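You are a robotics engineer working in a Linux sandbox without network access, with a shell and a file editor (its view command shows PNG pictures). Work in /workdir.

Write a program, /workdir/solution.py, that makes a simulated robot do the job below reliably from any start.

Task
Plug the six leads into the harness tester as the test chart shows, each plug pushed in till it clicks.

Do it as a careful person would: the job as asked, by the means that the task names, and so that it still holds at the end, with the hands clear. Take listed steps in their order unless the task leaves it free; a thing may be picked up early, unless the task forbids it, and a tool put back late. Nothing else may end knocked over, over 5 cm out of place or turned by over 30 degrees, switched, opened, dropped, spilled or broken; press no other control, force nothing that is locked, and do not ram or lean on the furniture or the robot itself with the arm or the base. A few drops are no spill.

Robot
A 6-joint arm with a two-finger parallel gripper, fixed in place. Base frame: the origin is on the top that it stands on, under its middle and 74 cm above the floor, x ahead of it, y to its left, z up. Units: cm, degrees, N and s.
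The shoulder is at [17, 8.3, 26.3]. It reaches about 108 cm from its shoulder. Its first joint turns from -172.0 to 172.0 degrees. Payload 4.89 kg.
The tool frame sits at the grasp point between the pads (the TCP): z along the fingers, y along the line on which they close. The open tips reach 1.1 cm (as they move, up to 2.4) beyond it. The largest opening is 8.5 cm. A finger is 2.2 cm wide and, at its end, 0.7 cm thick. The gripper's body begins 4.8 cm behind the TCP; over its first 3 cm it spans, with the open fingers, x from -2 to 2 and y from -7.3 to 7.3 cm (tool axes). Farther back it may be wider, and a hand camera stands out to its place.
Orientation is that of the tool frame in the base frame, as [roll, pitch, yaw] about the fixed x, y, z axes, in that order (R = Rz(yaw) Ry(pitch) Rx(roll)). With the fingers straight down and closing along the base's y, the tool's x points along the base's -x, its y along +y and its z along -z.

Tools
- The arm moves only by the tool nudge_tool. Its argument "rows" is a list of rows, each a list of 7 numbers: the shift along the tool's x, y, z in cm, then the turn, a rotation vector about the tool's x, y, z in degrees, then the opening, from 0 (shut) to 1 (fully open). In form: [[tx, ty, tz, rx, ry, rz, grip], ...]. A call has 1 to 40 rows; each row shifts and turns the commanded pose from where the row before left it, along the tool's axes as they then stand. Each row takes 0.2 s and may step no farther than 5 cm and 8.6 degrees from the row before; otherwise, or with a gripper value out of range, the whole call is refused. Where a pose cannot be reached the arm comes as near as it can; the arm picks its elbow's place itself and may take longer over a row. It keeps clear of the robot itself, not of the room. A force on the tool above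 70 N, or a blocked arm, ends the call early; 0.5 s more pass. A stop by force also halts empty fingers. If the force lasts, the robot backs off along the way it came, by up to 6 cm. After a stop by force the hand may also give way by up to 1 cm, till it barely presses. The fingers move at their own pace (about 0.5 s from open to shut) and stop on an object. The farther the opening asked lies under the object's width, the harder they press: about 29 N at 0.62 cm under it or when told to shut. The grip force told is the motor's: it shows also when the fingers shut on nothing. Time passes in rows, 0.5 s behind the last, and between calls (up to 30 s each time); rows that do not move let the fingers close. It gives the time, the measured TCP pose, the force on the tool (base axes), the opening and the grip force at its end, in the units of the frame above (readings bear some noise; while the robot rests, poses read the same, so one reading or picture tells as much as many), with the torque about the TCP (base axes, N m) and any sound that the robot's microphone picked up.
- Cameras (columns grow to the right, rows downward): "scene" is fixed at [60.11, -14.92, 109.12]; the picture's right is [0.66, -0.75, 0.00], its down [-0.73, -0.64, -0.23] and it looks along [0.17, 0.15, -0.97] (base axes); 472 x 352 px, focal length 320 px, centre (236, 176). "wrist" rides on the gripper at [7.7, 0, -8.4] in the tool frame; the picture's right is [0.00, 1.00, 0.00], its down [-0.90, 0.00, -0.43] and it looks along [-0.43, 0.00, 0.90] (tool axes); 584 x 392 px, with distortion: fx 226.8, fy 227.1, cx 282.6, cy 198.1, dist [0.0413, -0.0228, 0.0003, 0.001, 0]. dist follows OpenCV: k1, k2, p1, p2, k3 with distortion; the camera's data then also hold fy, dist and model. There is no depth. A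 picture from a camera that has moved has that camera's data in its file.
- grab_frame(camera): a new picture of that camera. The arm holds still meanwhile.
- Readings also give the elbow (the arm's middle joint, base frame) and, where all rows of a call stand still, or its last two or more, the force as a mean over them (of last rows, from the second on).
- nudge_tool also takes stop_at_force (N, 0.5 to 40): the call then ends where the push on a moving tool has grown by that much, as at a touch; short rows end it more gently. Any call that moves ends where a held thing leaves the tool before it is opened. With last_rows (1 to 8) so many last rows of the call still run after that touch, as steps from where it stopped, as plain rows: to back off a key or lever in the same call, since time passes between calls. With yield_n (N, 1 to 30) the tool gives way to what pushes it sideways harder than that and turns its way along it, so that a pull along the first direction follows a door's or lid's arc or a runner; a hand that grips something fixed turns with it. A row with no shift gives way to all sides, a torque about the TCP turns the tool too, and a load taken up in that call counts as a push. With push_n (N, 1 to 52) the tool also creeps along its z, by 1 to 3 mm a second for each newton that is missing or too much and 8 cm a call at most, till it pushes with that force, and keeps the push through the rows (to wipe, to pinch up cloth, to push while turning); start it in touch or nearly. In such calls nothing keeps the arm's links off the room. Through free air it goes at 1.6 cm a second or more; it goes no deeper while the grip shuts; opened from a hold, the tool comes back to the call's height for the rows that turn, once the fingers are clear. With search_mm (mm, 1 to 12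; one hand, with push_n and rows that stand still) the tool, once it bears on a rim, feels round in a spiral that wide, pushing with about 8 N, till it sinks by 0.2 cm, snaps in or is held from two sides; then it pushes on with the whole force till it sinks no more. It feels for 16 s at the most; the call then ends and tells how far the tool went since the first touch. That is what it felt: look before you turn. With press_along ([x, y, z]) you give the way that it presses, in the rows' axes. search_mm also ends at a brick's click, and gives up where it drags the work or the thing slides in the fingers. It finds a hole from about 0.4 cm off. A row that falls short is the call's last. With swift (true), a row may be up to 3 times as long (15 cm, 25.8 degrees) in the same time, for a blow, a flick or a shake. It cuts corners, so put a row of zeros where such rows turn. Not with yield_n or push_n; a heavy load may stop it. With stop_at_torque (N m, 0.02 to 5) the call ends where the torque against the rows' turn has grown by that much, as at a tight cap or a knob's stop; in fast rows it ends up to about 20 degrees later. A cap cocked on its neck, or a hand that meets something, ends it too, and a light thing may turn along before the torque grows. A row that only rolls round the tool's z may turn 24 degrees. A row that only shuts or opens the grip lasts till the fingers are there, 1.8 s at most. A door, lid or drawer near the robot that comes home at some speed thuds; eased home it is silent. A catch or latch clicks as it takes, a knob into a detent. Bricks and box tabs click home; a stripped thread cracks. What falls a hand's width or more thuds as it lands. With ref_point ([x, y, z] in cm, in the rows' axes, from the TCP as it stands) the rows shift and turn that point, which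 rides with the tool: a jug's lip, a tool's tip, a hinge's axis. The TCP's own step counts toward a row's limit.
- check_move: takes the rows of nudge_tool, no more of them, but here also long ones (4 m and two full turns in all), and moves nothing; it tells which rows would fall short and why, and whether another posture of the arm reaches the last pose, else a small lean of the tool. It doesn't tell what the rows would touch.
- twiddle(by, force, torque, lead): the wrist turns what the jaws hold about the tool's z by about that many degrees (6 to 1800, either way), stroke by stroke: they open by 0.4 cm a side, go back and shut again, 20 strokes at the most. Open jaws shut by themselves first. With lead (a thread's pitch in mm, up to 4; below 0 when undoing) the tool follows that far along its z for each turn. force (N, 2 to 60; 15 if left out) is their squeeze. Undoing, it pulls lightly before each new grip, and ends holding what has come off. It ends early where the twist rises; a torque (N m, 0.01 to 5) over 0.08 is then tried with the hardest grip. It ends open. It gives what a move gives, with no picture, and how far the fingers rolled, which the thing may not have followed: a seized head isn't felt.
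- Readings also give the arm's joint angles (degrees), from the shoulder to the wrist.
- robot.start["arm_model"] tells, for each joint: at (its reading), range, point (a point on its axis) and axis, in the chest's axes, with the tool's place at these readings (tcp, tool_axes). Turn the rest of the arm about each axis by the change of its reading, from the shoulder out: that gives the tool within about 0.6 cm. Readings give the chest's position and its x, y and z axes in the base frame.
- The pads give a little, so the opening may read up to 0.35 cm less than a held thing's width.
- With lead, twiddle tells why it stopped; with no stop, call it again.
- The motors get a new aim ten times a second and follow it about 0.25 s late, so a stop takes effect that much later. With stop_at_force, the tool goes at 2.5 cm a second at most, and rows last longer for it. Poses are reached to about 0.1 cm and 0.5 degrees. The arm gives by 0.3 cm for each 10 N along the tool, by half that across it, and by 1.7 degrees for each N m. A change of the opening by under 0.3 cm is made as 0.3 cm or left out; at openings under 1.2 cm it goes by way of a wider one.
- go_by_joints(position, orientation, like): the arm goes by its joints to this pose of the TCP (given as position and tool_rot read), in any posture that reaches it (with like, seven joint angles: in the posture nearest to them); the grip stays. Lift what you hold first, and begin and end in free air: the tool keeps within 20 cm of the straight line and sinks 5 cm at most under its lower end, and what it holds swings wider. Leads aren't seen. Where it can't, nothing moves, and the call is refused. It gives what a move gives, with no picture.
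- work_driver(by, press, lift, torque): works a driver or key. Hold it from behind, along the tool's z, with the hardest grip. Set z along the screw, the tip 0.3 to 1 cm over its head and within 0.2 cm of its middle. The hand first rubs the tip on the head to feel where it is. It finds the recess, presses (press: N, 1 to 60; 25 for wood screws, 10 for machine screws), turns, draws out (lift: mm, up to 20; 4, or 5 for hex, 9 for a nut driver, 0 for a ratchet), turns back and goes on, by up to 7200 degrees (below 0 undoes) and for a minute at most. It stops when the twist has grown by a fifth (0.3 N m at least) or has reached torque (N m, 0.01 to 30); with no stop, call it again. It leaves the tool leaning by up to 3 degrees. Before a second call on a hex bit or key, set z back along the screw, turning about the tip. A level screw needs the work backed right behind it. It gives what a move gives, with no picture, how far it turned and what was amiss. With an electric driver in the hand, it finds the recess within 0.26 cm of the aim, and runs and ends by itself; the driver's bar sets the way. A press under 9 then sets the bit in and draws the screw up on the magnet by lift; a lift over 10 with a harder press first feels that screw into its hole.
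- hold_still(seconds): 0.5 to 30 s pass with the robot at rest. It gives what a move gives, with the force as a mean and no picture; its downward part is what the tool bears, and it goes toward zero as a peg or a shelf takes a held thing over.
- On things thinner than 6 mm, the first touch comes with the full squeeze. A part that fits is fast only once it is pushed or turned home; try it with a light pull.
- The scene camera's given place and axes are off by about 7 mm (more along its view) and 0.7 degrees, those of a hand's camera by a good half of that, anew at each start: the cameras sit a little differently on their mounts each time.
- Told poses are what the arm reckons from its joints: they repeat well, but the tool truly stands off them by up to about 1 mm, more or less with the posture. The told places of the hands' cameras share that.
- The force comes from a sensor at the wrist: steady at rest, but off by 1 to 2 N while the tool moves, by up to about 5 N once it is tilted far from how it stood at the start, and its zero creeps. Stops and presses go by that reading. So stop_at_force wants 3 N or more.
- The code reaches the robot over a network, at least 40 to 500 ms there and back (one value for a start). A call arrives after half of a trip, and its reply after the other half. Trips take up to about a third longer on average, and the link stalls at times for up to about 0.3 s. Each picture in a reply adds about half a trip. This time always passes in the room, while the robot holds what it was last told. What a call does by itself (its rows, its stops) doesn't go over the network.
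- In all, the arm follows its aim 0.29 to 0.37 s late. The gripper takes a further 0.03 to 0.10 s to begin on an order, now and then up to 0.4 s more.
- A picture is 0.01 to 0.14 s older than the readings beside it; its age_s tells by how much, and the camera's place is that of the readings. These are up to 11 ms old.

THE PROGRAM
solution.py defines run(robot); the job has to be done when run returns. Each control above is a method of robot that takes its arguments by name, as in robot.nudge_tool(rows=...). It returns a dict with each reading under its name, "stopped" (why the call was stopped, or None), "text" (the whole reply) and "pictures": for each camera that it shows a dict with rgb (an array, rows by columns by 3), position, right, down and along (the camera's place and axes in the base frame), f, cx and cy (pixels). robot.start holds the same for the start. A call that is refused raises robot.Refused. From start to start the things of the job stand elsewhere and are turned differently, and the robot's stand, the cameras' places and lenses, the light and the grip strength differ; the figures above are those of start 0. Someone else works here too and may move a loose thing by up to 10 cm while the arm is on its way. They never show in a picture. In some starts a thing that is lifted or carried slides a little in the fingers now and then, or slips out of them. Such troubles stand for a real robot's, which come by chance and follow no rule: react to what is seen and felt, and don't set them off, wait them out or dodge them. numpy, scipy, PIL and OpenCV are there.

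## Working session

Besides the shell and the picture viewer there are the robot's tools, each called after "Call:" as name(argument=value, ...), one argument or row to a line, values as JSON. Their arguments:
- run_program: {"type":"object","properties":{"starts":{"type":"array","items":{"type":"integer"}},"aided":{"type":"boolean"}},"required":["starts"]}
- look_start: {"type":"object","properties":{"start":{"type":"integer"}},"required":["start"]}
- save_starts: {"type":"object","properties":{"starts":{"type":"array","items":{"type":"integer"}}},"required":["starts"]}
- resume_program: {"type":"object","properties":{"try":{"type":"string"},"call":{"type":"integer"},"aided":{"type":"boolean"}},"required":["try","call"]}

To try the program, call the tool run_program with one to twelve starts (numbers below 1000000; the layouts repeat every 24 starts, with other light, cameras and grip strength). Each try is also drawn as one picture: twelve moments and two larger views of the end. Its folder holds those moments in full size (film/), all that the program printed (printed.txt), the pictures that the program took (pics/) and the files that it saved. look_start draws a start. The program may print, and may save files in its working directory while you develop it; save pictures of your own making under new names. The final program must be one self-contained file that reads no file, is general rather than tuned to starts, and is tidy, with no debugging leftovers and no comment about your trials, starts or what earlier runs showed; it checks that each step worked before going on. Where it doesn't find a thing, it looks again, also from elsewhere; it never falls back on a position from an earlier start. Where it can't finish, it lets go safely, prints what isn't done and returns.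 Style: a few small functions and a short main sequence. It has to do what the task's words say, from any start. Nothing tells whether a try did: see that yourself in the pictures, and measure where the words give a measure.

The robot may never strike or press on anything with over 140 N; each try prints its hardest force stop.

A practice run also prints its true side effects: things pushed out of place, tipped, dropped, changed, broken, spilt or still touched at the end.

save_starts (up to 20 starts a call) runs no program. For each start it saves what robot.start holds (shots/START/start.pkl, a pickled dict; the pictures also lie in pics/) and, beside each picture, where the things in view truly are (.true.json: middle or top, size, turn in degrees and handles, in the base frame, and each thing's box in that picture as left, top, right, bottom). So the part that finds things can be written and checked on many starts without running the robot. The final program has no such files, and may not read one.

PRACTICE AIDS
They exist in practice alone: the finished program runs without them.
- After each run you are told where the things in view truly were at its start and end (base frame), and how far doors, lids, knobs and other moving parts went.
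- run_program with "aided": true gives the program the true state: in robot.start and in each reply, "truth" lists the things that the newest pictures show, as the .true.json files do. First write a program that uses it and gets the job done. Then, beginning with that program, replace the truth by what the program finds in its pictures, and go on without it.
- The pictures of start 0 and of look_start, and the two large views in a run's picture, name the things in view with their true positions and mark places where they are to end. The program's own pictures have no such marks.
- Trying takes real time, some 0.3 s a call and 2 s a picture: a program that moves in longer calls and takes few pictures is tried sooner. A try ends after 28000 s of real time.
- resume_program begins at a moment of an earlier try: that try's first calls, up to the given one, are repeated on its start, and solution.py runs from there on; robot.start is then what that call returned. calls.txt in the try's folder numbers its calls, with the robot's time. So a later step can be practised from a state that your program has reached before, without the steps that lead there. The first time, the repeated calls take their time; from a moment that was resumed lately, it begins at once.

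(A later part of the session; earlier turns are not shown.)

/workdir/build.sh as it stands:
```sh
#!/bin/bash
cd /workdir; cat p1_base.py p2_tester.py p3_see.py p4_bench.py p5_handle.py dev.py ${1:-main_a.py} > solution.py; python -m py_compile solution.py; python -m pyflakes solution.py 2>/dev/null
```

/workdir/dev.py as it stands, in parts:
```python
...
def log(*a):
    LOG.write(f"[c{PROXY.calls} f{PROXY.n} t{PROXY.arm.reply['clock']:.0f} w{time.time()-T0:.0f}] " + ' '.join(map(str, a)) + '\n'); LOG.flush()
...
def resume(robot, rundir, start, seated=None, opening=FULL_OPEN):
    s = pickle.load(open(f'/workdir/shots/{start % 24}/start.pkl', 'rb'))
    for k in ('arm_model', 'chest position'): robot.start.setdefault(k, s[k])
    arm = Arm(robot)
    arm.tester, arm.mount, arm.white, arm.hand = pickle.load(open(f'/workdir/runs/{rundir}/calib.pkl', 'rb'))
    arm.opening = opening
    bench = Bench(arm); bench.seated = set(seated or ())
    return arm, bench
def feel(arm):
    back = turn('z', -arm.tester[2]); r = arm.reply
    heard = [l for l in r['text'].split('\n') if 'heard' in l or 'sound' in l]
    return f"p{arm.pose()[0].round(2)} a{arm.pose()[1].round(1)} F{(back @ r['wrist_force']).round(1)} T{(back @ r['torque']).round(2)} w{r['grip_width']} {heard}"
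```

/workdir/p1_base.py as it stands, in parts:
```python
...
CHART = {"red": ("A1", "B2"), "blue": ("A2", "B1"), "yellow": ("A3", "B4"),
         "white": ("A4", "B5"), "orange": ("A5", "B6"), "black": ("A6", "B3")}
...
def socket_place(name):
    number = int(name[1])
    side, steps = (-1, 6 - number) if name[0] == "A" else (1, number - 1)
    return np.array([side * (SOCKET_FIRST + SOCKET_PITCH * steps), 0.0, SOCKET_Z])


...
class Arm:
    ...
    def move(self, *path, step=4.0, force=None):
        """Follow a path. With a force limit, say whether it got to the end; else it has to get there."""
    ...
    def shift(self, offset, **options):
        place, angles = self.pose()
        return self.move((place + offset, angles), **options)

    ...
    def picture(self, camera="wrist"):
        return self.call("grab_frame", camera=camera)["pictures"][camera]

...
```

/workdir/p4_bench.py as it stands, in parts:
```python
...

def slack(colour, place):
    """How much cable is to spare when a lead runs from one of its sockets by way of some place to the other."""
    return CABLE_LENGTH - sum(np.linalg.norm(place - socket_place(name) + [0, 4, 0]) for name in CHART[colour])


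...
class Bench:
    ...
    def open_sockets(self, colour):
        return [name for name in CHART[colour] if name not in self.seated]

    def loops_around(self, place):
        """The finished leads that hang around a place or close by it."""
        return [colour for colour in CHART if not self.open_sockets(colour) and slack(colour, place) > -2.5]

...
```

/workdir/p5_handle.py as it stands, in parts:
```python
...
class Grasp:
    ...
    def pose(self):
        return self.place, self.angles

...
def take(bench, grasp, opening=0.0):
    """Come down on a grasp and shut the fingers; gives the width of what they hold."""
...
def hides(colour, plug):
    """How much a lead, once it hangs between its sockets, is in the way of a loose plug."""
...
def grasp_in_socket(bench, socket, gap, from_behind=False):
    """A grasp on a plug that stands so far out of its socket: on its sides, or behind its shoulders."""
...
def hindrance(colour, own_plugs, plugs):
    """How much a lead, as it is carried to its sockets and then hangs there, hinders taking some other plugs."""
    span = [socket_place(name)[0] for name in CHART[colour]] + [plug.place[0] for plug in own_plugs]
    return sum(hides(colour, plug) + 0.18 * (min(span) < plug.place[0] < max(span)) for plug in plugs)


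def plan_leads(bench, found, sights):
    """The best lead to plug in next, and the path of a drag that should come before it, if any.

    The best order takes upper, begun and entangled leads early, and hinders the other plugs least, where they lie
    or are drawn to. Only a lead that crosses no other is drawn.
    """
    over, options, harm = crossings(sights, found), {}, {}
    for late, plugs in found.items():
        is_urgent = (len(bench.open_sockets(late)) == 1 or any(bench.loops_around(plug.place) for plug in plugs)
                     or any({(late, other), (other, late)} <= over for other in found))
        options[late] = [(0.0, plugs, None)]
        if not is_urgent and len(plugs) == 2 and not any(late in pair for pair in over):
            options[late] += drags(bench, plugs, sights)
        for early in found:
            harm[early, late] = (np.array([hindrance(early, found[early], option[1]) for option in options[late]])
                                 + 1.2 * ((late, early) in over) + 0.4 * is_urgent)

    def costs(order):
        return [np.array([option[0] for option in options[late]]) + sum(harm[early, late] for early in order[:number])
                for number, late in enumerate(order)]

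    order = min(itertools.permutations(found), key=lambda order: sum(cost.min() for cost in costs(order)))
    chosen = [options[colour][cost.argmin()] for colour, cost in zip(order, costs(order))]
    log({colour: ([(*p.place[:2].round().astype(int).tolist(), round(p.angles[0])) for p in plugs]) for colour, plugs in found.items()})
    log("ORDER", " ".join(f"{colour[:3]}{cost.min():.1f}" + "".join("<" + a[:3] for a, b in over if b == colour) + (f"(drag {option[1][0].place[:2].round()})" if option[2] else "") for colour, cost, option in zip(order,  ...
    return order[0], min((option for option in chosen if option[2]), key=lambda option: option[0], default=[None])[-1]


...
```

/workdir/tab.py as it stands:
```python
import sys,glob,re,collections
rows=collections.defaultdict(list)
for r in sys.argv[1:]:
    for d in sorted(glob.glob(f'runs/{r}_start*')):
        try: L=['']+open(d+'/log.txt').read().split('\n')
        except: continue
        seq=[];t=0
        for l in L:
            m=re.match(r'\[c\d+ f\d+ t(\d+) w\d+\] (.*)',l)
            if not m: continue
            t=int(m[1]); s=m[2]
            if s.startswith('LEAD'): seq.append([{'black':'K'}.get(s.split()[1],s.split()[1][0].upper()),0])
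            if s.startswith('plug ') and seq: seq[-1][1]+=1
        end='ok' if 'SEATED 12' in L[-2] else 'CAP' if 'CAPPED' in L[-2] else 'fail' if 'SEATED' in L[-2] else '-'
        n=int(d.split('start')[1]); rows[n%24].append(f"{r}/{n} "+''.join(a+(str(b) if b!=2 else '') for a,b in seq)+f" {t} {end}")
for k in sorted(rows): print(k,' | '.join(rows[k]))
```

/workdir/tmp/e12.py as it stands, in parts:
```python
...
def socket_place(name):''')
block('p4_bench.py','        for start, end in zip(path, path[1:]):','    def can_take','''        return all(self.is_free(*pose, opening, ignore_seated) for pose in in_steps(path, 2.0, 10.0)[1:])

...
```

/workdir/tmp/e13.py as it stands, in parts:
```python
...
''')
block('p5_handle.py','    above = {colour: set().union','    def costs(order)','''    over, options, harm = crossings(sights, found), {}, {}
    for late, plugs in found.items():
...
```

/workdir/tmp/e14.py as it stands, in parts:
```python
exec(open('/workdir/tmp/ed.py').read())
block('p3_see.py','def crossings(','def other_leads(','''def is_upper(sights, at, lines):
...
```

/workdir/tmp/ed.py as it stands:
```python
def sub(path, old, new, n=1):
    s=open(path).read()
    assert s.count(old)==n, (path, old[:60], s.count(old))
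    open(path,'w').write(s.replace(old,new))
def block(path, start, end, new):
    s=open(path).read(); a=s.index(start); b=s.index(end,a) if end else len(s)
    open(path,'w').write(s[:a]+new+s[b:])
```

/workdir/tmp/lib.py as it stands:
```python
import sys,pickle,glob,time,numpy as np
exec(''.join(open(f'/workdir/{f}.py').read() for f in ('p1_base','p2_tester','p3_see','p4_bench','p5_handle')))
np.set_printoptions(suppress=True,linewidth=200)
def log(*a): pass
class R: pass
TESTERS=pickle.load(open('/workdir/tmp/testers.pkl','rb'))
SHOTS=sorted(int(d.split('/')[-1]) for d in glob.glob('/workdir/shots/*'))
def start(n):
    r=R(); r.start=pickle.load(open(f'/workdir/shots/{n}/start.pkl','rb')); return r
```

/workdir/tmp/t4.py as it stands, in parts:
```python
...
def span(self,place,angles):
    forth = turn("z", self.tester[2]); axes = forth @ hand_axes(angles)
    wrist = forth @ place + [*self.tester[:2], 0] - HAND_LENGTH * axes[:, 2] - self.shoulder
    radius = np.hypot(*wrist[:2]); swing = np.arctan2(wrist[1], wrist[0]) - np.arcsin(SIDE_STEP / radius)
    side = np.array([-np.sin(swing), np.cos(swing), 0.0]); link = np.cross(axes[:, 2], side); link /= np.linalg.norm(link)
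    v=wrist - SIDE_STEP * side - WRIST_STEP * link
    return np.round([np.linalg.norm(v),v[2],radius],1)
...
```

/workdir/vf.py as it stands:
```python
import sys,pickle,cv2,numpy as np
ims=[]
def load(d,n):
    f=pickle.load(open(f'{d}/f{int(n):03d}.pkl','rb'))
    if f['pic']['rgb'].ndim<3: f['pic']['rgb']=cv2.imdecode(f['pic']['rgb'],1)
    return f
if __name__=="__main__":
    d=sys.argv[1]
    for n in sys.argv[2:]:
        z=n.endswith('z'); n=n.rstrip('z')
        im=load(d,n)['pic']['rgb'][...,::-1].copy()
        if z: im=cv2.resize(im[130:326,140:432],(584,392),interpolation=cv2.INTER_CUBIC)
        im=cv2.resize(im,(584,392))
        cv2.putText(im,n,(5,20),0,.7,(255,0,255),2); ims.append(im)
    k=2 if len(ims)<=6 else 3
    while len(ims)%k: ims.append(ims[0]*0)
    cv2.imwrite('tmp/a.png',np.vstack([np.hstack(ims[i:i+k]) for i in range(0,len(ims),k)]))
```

View /workdir/tmp/a.png

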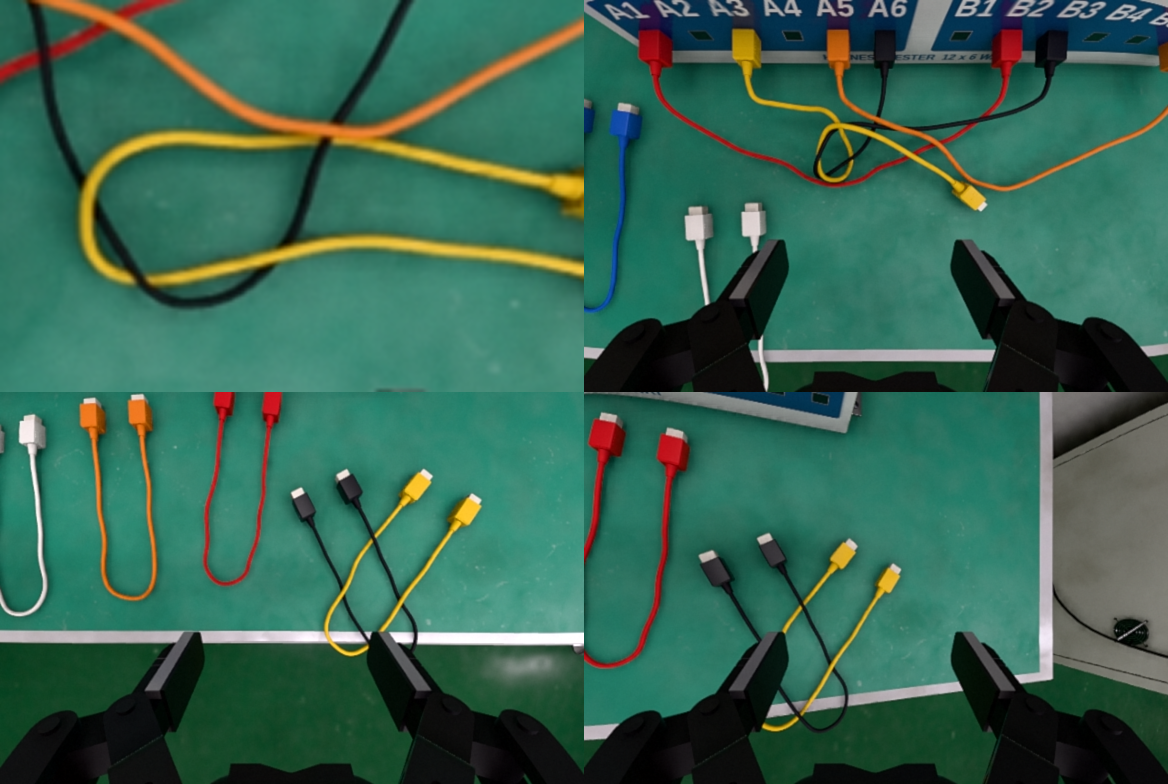

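```bash
cd /workdir && cp main_x.py old/main_x_hook.py && cat > main_x.py <<'E'
def run(robot):
    arm, bench = resume(robot, '046_start347', 347, 'A1 B2 A6 B3 A5 B6 A3'.split())
    try:
        grasp = grasp_in_socket(bench, 'A3', 0.0)
        w = take(bench, grasp)
        log("held", w, feel(arm))
        ok = arm.shift([0, -2.5, 0], step=0.3, force=20)
        log("out", ok, arm.sounds, feel(arm))
        bench.seated.discard('A3')
        place, angles = arm.pose()
        for p in ([place[0], -8, 10], [-12, -14, 18], [-8, -16, 28], [-4, -16, 36], [0, -16, 43], [0, -18, 50], [0, -18, 56]):
            ok = arm.move((np.array(p, float), angles), step=0.5, force=4)
            log("up", p, ok, arm.sounds, feel(arm))
            arm.picture('scene'); arm.picture()
    except Trouble as t:
        log("TROUBLE", t)
E
./build.sh main_x.py; sed -n 350,356p runs/046_start347/calls.txt | cut -c1-150
```

```text
350 843.6 s grab_frame
351 846.1 s nudge_tool
352 846.2 s grab_frame
353 848.2 s nudge_tool
354 848.3 s grab_frame
355 853.6 s nudge_tool
356 853.8 s grab_frame
```

Call:
resume_program(
  try="046_start347",
  call=354,
  aided=true,
)

```text
start 347: the program ran to its end; ended at 888 s after 26 calls; force stops 0; side effects: ht yellow a is still touched; picture: runs/047_start347/film.png
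truly, at the start (base frame, cm): red lead middle [82.1, 2.3, 0.3]; red plug middle [81.0, 14.6, 0.8], turned -8.0 degrees; red plug middle [86.5, 13.9, 0.8], turned -8.0 degrees; blue lead middle [40.4, 0.8, 0.3]; blue plug middle [39.3, 13.2, 0.8], turned -8.0 degrees; blue plug middle [44.8, 12.4, 0.8], turned -8.0 degrees; yellow lead middle [99.4, -7.0, 0.5]; yellow plug middle [103.2, 4.4, 0.8], turned -38.0 degrees; yellow plug middle [109.0, 1.6, 0.8], turned -33.0 degrees; white lead middle [56.0, -1.6, 0.3]; white plug middle [52.6, 10.3, 0.8], turned 3.0 degrees; white plug middle [58.2, 10.6, 0.8], turned 3.0 degrees; orange lead middle [69.2, 0.4, 0.3]; orange plug middle [65.6, 12.3, 0.8], turned 4.0 degrees; orange plug middle [71.2, 12.6, 0.8], turned 4.0 degrees; black lead middle [98.4, -7.6, 0.5]
truly, at the end (base frame, cm): red lead middle [67.6, 10.0, 2.4]; red plug middle [51.5, 18.1, 4.6], turned 1.0 degrees; red plug middle [83.7, 18.1, 4.6], turned 0.0 degrees; blue lead middle [40.4, 0.8, 0.3]; blue plug middle [39.3, 13.2, 0.8], turned -8.0 degrees; blue plug middle [44.8, 12.4, 0.8], turned -8.0 degrees; yellow lead middle [76.1, -2.0, 38.2]; yellow plug middle [76.0, 2.9, 53.9], turned 0.0 degrees; yellow plug middle [75.2, -6.4, 21.5], turned 164.0 degrees; white lead middle [56.2, -10.5, 0.3]; white plug middle [52.7, 1.4, 0.8], turned 3.0 degrees; white plug middle [58.6, 1.7, 0.8], turned 2.0 degrees; orange lead middle [84.6, 9.9, 3.4]; orange plug middle [68.3, 18.1, 4.6], turned 0.0 degrees; orange plug middle [100.5, 18.1, 4.6], turned 0.0 degrees
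```

```bash
cd /workdir && cut -c1-170 runs/047_start347/log.txt
```

```text
[c4 f0 t855 w449] held 1.93 p[-16.17  -2.82   6.67] a[-0.1  0.2 32.1] F[ 0.3 -0.2  1. ] T[-0.04  0.04  0.06] w1.93 []
[c5 f0 t855 w451]    ['heard: pop']
[c5 f0 t858 w451] out True ['pop'] p[-16.14  -5.34   6.72] a[-0.2  0.1 32.1] F[0.9 0.1 0.9] T[-0.09  0.07  0.06] w1.93 ['heard: pop']
[c6 f0 t860 w455] up [np.float64(-16.14378231795258), -8, 10] True ['pop'] p[-16.22  -8.05   9.97] a[-0.2  0.1 32.1] F[ 1.1 -0.2  0.8] T[-0.03  0.06  0.06] w1.93 []
[c9 f2 t866 w462] up [-12, -14, 18] True ['pop'] p[-12.   -13.87  18.03] a[-0.1  0.2 32.1] F[ 0.7  0.4 -0.1] T[-0.04  0.03  0.03] w1.93 []
[c12 f4 t871 w469] up [-8, -16, 28] True ['pop'] p[ -8.03 -16.    28.12] a[-0.2  0.1 32.1] F[ 0.7  0.6 -1.2] T[0.04 0.01 0.02] w1.93 []
[c15 f6 t876 w476] up [-4, -16, 36] True ['pop'] p[ -4.01 -15.99  35.94] a[-0.1  0.2 32.2] F[ 1.   0.8 -1.6] T[0.02 0.07 0.05] w1.93 []
[c18 f8 t876 w483]    ['heard: pop']
[c18 f8 t880 w483] up [0, -16, 43] True ['pop', 'pop'] p[ -0.04 -15.93  42.96] a[-0.2 -0.1 31.6] F[ 0.9  0.4 -1.2] T[-0.    0.05  0.04] w1.93 ['heard: pop']
[c21 f10 t880 w489]    ['heard: pop']
[c21 f10 t884 w489] up [0, -18, 50] True ['pop', 'pop', 'pop'] p[ -0.03 -18.1   50.05] a[-0.2  0.2 32.1] F[ 0.5 -0.5 -0.2] T[0.01 0.07 0.03] w1.93 ['heard: pop']
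[c24 f12 t888 w494] up [0, -18, 56] True ['pop', 'pop', 'pop'] p[ -0.01 -18.05  55.93] a[-0.2  0.3 32.1] F[ 1.  -0.1  0.7] T[-0.1   0.11  0.06] w1.93 []
```

View /workdir/runs/047_start347/film.png

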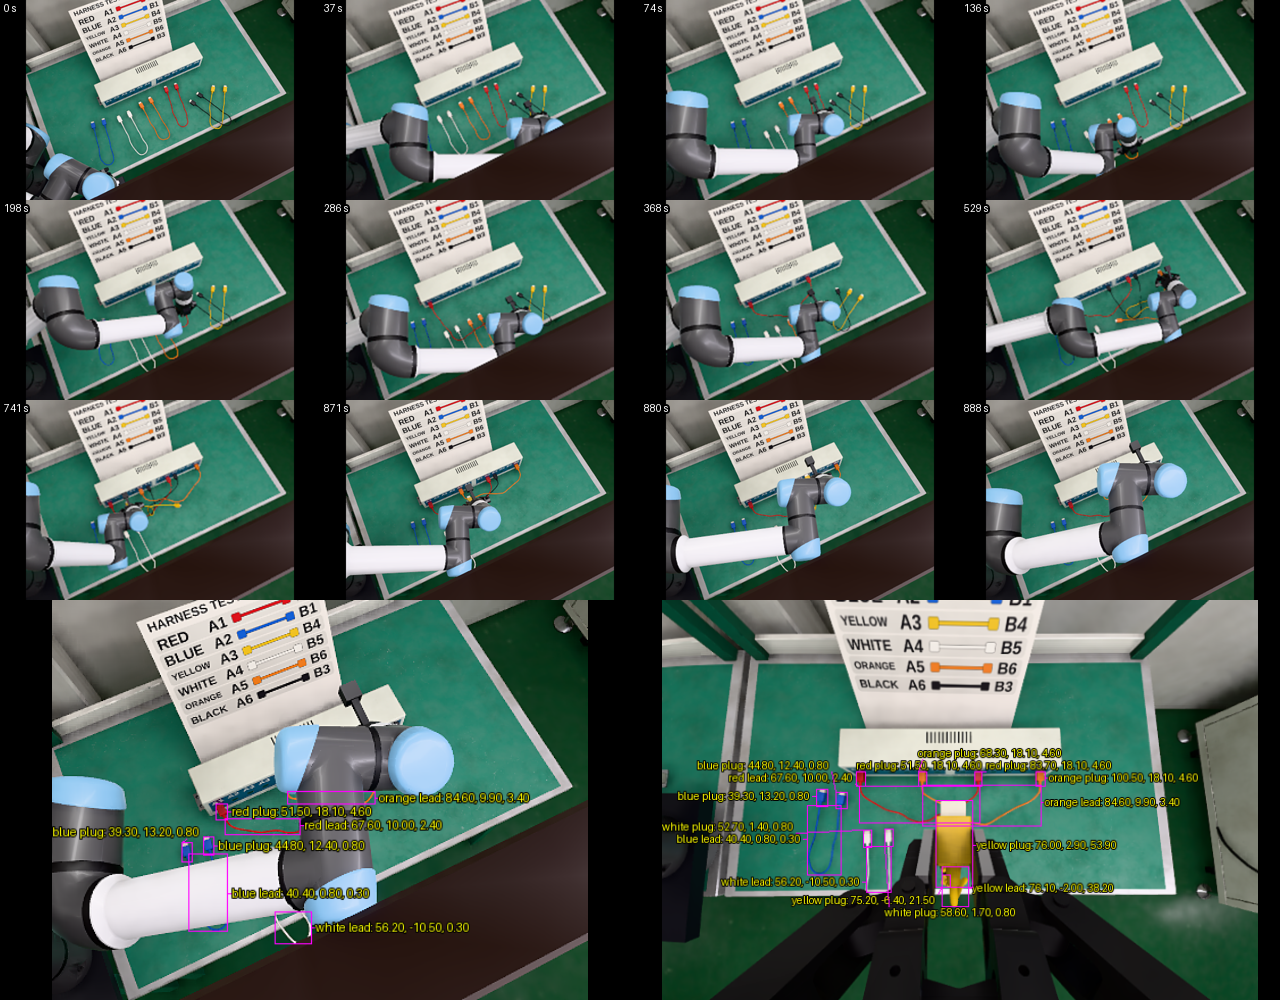

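```bash
cd /workdir; python tab.py 030 031 033 036 037 046; cat tmp/t15.py; python tmp/t15.py 2>&1 | grep -v '{' | cut -c1-150
```

```text
0 030/0 ROK3YWB 902 ok | 037/72 ORK5O3Y8WB 1758 ok
1 030/1 R3O9K13WBYK5 1660 ok | 033/25 RO8K3R1YWB 1245 ok | 036/49 R3O7K9YWB 1479 ok
2 030/2 RKO3WB3Y 1000 ok | 033/26 RKO3WBY 850 ok | 036/50 RKO4W4BY 1007 ok
3 030/3 RO3K3YWB 947 ok | 037/75 RO3KYWB 846 ok
4 030/4 RKOY3W3B3 1014 ok | 037/76 RKOY3WB 936 ok
5 030/5 R3OK3WBY 866 ok | 033/29 RO3Y6KW4B 1060 ok | 036/53 R4O3R6K3WBY 1371 ok
6 030/6 ROK13YW3BK8K4 1462 ok | 033/30 OKWRBY 814 ok | 036/54 OKWR3BY 782 ok
7 030/7 ORWBYK 823 ok | 037/79 ORWBYK 878 ok
8 030/8 ORK12YWB3K3R0R0 1699 CAP | 033/32 R9OB4YW5K8 2000 CAP | 036/56 R3OY3KW3B3 941 ok
9 030/9 OR3KY4WB 920 ok | 037/81 OR5YK8WB3K8BK 2498 CAP | 046/345 OR5K8WBY 1273 ok
10 030/10 RKW5O3BR8YR7 1556 ok | 033/34 RKYW4OB3R8R3 1799 ok | 036/58 RKYW3OB 795 ok
11 030/11 OWR3BYK4 949 ok | 037/83 OWRBYK5Y8YK3 1935 ok | 046/347 RKOY14K1WBY9Y12W12O1W4Y6 3981 ok
12 031/12 ORK4WBY3 951 ok | 033/36 ORK3O1WBY3 1058 ok | 036/60 O3RK3WBY3 936 ok
13 031/13 KRO3WBY 876 ok | 037/85 KR4O7R1W6R8BYR8 2500 CAP
14 031/14 RKOYWB 810 ok | 033/38 RKOYWB 793 ok | 036/62 RKOYWB3 796 ok
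15 031/15 RO7RKW5KBY4O0 1999 CAP | 033/39 ROK10O1WBY3K5 1546 ok | 036/63 ROK5YW3B 1174 ok
16 031/16 RKO3W4BY3 942 ok | 037/88 RKO13K6WBY3O5O4O1 2494 CAP
17 031/17 ROY3K8W3BK8K8 1987 fail | 033/41 RO8YK8W3B 1659 ok | 036/65 ROY3KW3B 880 ok
18 031/18 O3WR3BYK 986 ok | 033/42 OW3RBYK4 949 ok | 036/66 O4WRKBY 793 ok
19 031/19 OR3KY3W3B3 1019 ok | 037/91  0 -
20 031/20 RKOYWB 826 ok | 037/92 RKOY5WB 983 ok
21 031/21 OWRBY3K3 1063 ok | 037/93  0 -
22 031/22 ROYKW4B 871 ok | 037/94 ROYKW3B 920 ok
23 031/23 ORKWBY3O13K0 2000 CAP | 033/47 ORKWBY7O 1388 ok | 036/71 ORKWBY5 1026 ok
exec(open('/workdir/tmp/lib.py').read())
sys.path.insert(0,'/workdir')
from vf import load
def log(*a):
    if a[0]=='ORDER': print(k,a[1])
ims=[]
for k in (range(24) if len(sys.argv)<2 else map(int,sys.argv[1:])):
    d=[d for d in sorted(glob.glob('/workdir/runs/03[0-7]_start*')) if int(d.split('start')[1])%24==k and glob.glob(d+'/f010.pkl') and not d.split('/')[-1].startswith(('032','034','035'))][-1]
    arm=Arm(start(k)); arm.tester,arm.mount,arm.white,arm.hand=pickle.load(open(d+'/calib.pkl','rb')); bench=Bench(arm)
    n=int([l for l in open(d+'/log.txt') if '] {' in l][0].split()[1][1:])
    sights=[Sight(View.of(load(d,str(i))['pic'],arm.tester,arm.mount),arm.white,arm.hand) for i in (n-2,n-1,n)]
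    t0=time.time()
    found={c:bench.loose_plugs(c,sum((find_plugs(s,c) for s in sights),[]))[0] for c in CHART}
    t1=time.time(); plan_leads(bench,found,sights)
0 red0.0<bla bla1.6<red ora2.5 whi1.4 blu0.0 yel0.6
1 red0.0 ora1.4 bla1.6<red yel0.5 whi0.8(drag [-13. -19.]) blu0.0
2 bla0.0 ora1.9<whi whi2.0<ora red1.8(drag [ 10. -24.]) blu0.0 yel0.9<bla
3 red0.0 bla0.0 ora1.2(drag [ -4. -23.]) whi0.6(drag [-16. -17.]) blu0.0 yel0.0
4 red0.0<bla bla2.2 ora2.0 whi0.5 blu0.3(drag [-30.  -7.]) yel0.9
5 ora0.0 whi0.0 red1.0(drag [  3. -21.]) blu0.0 bla1.7(drag [ 21. -11.]) yel0.2
6 red0.0 bla0.0 ora0.7(drag [-14. -19.]) yel0.0 whi0.5(drag [-26. -15.]) blu0.0
7 bla0.0<yel yel1.6<bla ora0.8(drag [ -3. -21.]) whi0.2 red2.4(drag [  3. -23.]) blu0.0
8 red0.0<bla ora1.4 bla3.4<red whi0.8<ora blu0.0 yel0.0
9 ora0.0 red2.1<bla<ora bla3.3 whi0.6(drag [-13. -18.]) blu0.0 yel0.0
10 ora0.0<red red3.0<ora bla0.6(drag [ 19. -18.]) whi0.6(drag [-16. -17.]) blu0.2(drag [-34. -11.]) yel0.0
11 red0.0 bla0.4<yel yel2.0<bla ora1.0(drag [ -4. -19.]) whi0.6(drag [-17. -17.]) blu0.0
12 red0.0 bla0.2<red ora3.5<red whi0.6(drag [-14. -18.]) blu0.0 yel0.0
13 bla0.0 red2.2<bla ora4.0<red<bla whi0.7(drag [-17. -21.]) blu0.0 yel0.0
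14 red0.0 bla0.0 ora1.2(drag [-10. -21.]) whi0.6(drag [-13. -18.]) blu0.0 yel0.0
15 red0.0 bla0.4<yel yel2.0<bla ora1.0(drag [ -6. -20.]) whi0.4(drag [-19. -15.]) blu0.0
16 red0.0 bla0.0 ora0.7(drag [ -4. -21.]) yel0.0 whi0.5(drag [-19. -19.]) blu0.0
17 red0.0 yel0.0 bla0.4<yel ora1.2(drag [ -4. -23.]) whi0.8(drag [-18. -20.]) blu0.0
18 red0.0<bla bla1.4 yel0.0 ora1.3(drag [ -7. -21.]) whi0.3(drag [-25. -13.]) blu0.0
19 ora0.0 whi0.0<blu red1.1(drag [  5. -20.]) blu1.4 bla0.9(drag [ 20. -20.]) yel0.0
20 red0.0 bla0.0 ora1.0(drag [-12. -23.]) whi0.7(drag [-14. -21.]) blu0.0 yel0.0
21 red0.0 yel0.0 bla0.4<yel ora1.1(drag [ -4. -21.]) whi0.4(drag [-20. -15.]) blu0.0
22 bla0.0<yel ora0.4(drag [ -7. -11.]) whi0.2 red2.1(drag [ -0. -22.]) blu0.0 yel1.2
23 red0.0 bla0.0 yel0.0 ora1.3(drag [ -4. -24.]) whi0.9(drag [-15. -19.]) blu0.0
```

```bash
cd /workdir && python - <<'E'
exec(open('/workdir/tmp/ed.py').read())
sub('p5_handle.py','''    or are drawn to. Only a lead that crosses no other is drawn.
''','''    or are drawn to. Of two entangled leads the one with more slack comes second. Only a lead that crosses no other is drawn.
''')
sub('p5_handle.py','''        is_urgent = (len(bench.open_sockets(late)) == 1 or any(bench.loops_around(plug.place) for plug in plugs)
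                     or any({(late, other), (other, late)} <= over for other in found))
''','''        entangled = [other for other in found if {(late, other), (other, late)} <= over]
        is_urgent = entangled or len(bench.open_sockets(late)) == 1 or any(bench.loops_around(plug.place) for plug in plugs)
''')
sub('p5_handle.py','''            harm[early, late] = (np.array([hindrance(early, found[early], option[1]) for option in options[late]])
                                 + 1.2 * ((late, early) in over) + 0.4 * is_urgent)
''','''            harm[early, late] = (np.array([hindrance(early, found[early], option[1]) for option in options[late]])
                                 + 1.2 * ((late, early) in over) + 0.4 * bool(is_urgent)
                                 + 0.2 * (early in entangled) * max(span(late) - span(early), 0))
''')
sub('p5_handle.py','''    span = [socket_place(name)[0] for name in CHART[colour]] + [plug.place[0] for plug in own_plugs]
    return sum(hides(colour, plug) + 0.18 * (min(span) < plug.place[0] < max(span)) for plug in plugs)
''','''    swept = [socket_place(name)[0] for name in CHART[colour]] + [plug.place[0] for plug in own_plugs]
    return sum(hides(colour, plug) + 0.18 * (min(swept) < plug.place[0] < max(swept)) for plug in plugs)
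''')
sub('p4_bench.py','''def slack(colour, place):
''','''def span(colour):
    return np.linalg.norm(np.subtract(*map(socket_place, CHART[colour])))


def slack(colour, place):
''')
E
grep -n '\bspan\b' p*.py | cut -c1-140; python tmp/t15.py 7 11 15 22 2>&1 | grep -v '{' | cut -c1-150
```

```text
p1_base.py:189:        span = np.linalg.norm(wrist - SIDE_STEP * side - WRIST_STEP * link)
p1_base.py:192:        return 17.5 < span < UPPER_ARM + FOREARM - margin and abs(unwound + wrap(last_joint - unwound)) < 171
p2_tester.py:14:def spot_tester(pictures, middle, span, step, yaws):
p2_tester.py:16:    xs, ys = np.array(middle)[:2, None] + np.arange(-span, span + 1, step)
p3_see.py:148:def guess_plugs(sight, colour, near, span):
p3_see.py:149:    """Rough poses of up to four plugs within some span of a place."""
p3_see.py:150:    xs, ys = np.array(near)[:2, None] + np.arange(-span - 3.6, span + 3.6, CELL)
p4_bench.py:15:def span(colour):
p5_handle.py:623:    body, fingers, room = (lattice(((-half, half), span, (-0.6, 0)), (13, 13, 2))
p5_handle.py:624:                           for half, span in ((1.0, (-2, 0)), (2.6, (-2, 0)), (2.4, (-3.5, 2.5))))
p5_handle.py:731:                                 + 0.2 * (early in entangled) * max(span(late) - span(early), 0))
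7 yel0.0<bla bla2.0<yel ora0.8(drag [ -3. -21.]) whi0.2 red2.4(drag [  3. -23.]) blu0.0
11 red0.0 yel0.4<bla bla2.4<yel ora1.0(drag [ -4. -19.]) whi0.6(drag [-17. -17.]) blu0.0
15 red0.0 yel0.4<bla bla4.9<yel ora1.0(drag [ -6. -20.]) whi0.4(drag [-19. -15.]) blu0.0
22 bla0.0<yel ora0.4(drag [ -7. -11.]) whi0.2 red2.1(drag [ -0. -22.]) blu0.0 yel1.2
```

```bash
cd /workdir && sed -i 's/^def span(colour):/def socket_span(colour):/' p4_bench.py && sed -i 's/max(span(late) - span(early), 0)/max(socket_span(late) - socket_span(early), 0)/' p5_handle.py && sed -i 's/^CAP = .*/CAP = 3200/' dev.py && ./build.sh && python tmp/t15.py 11 2>&1 | grep -v '{' | cut -c1-150
```

```text
(no output)
```

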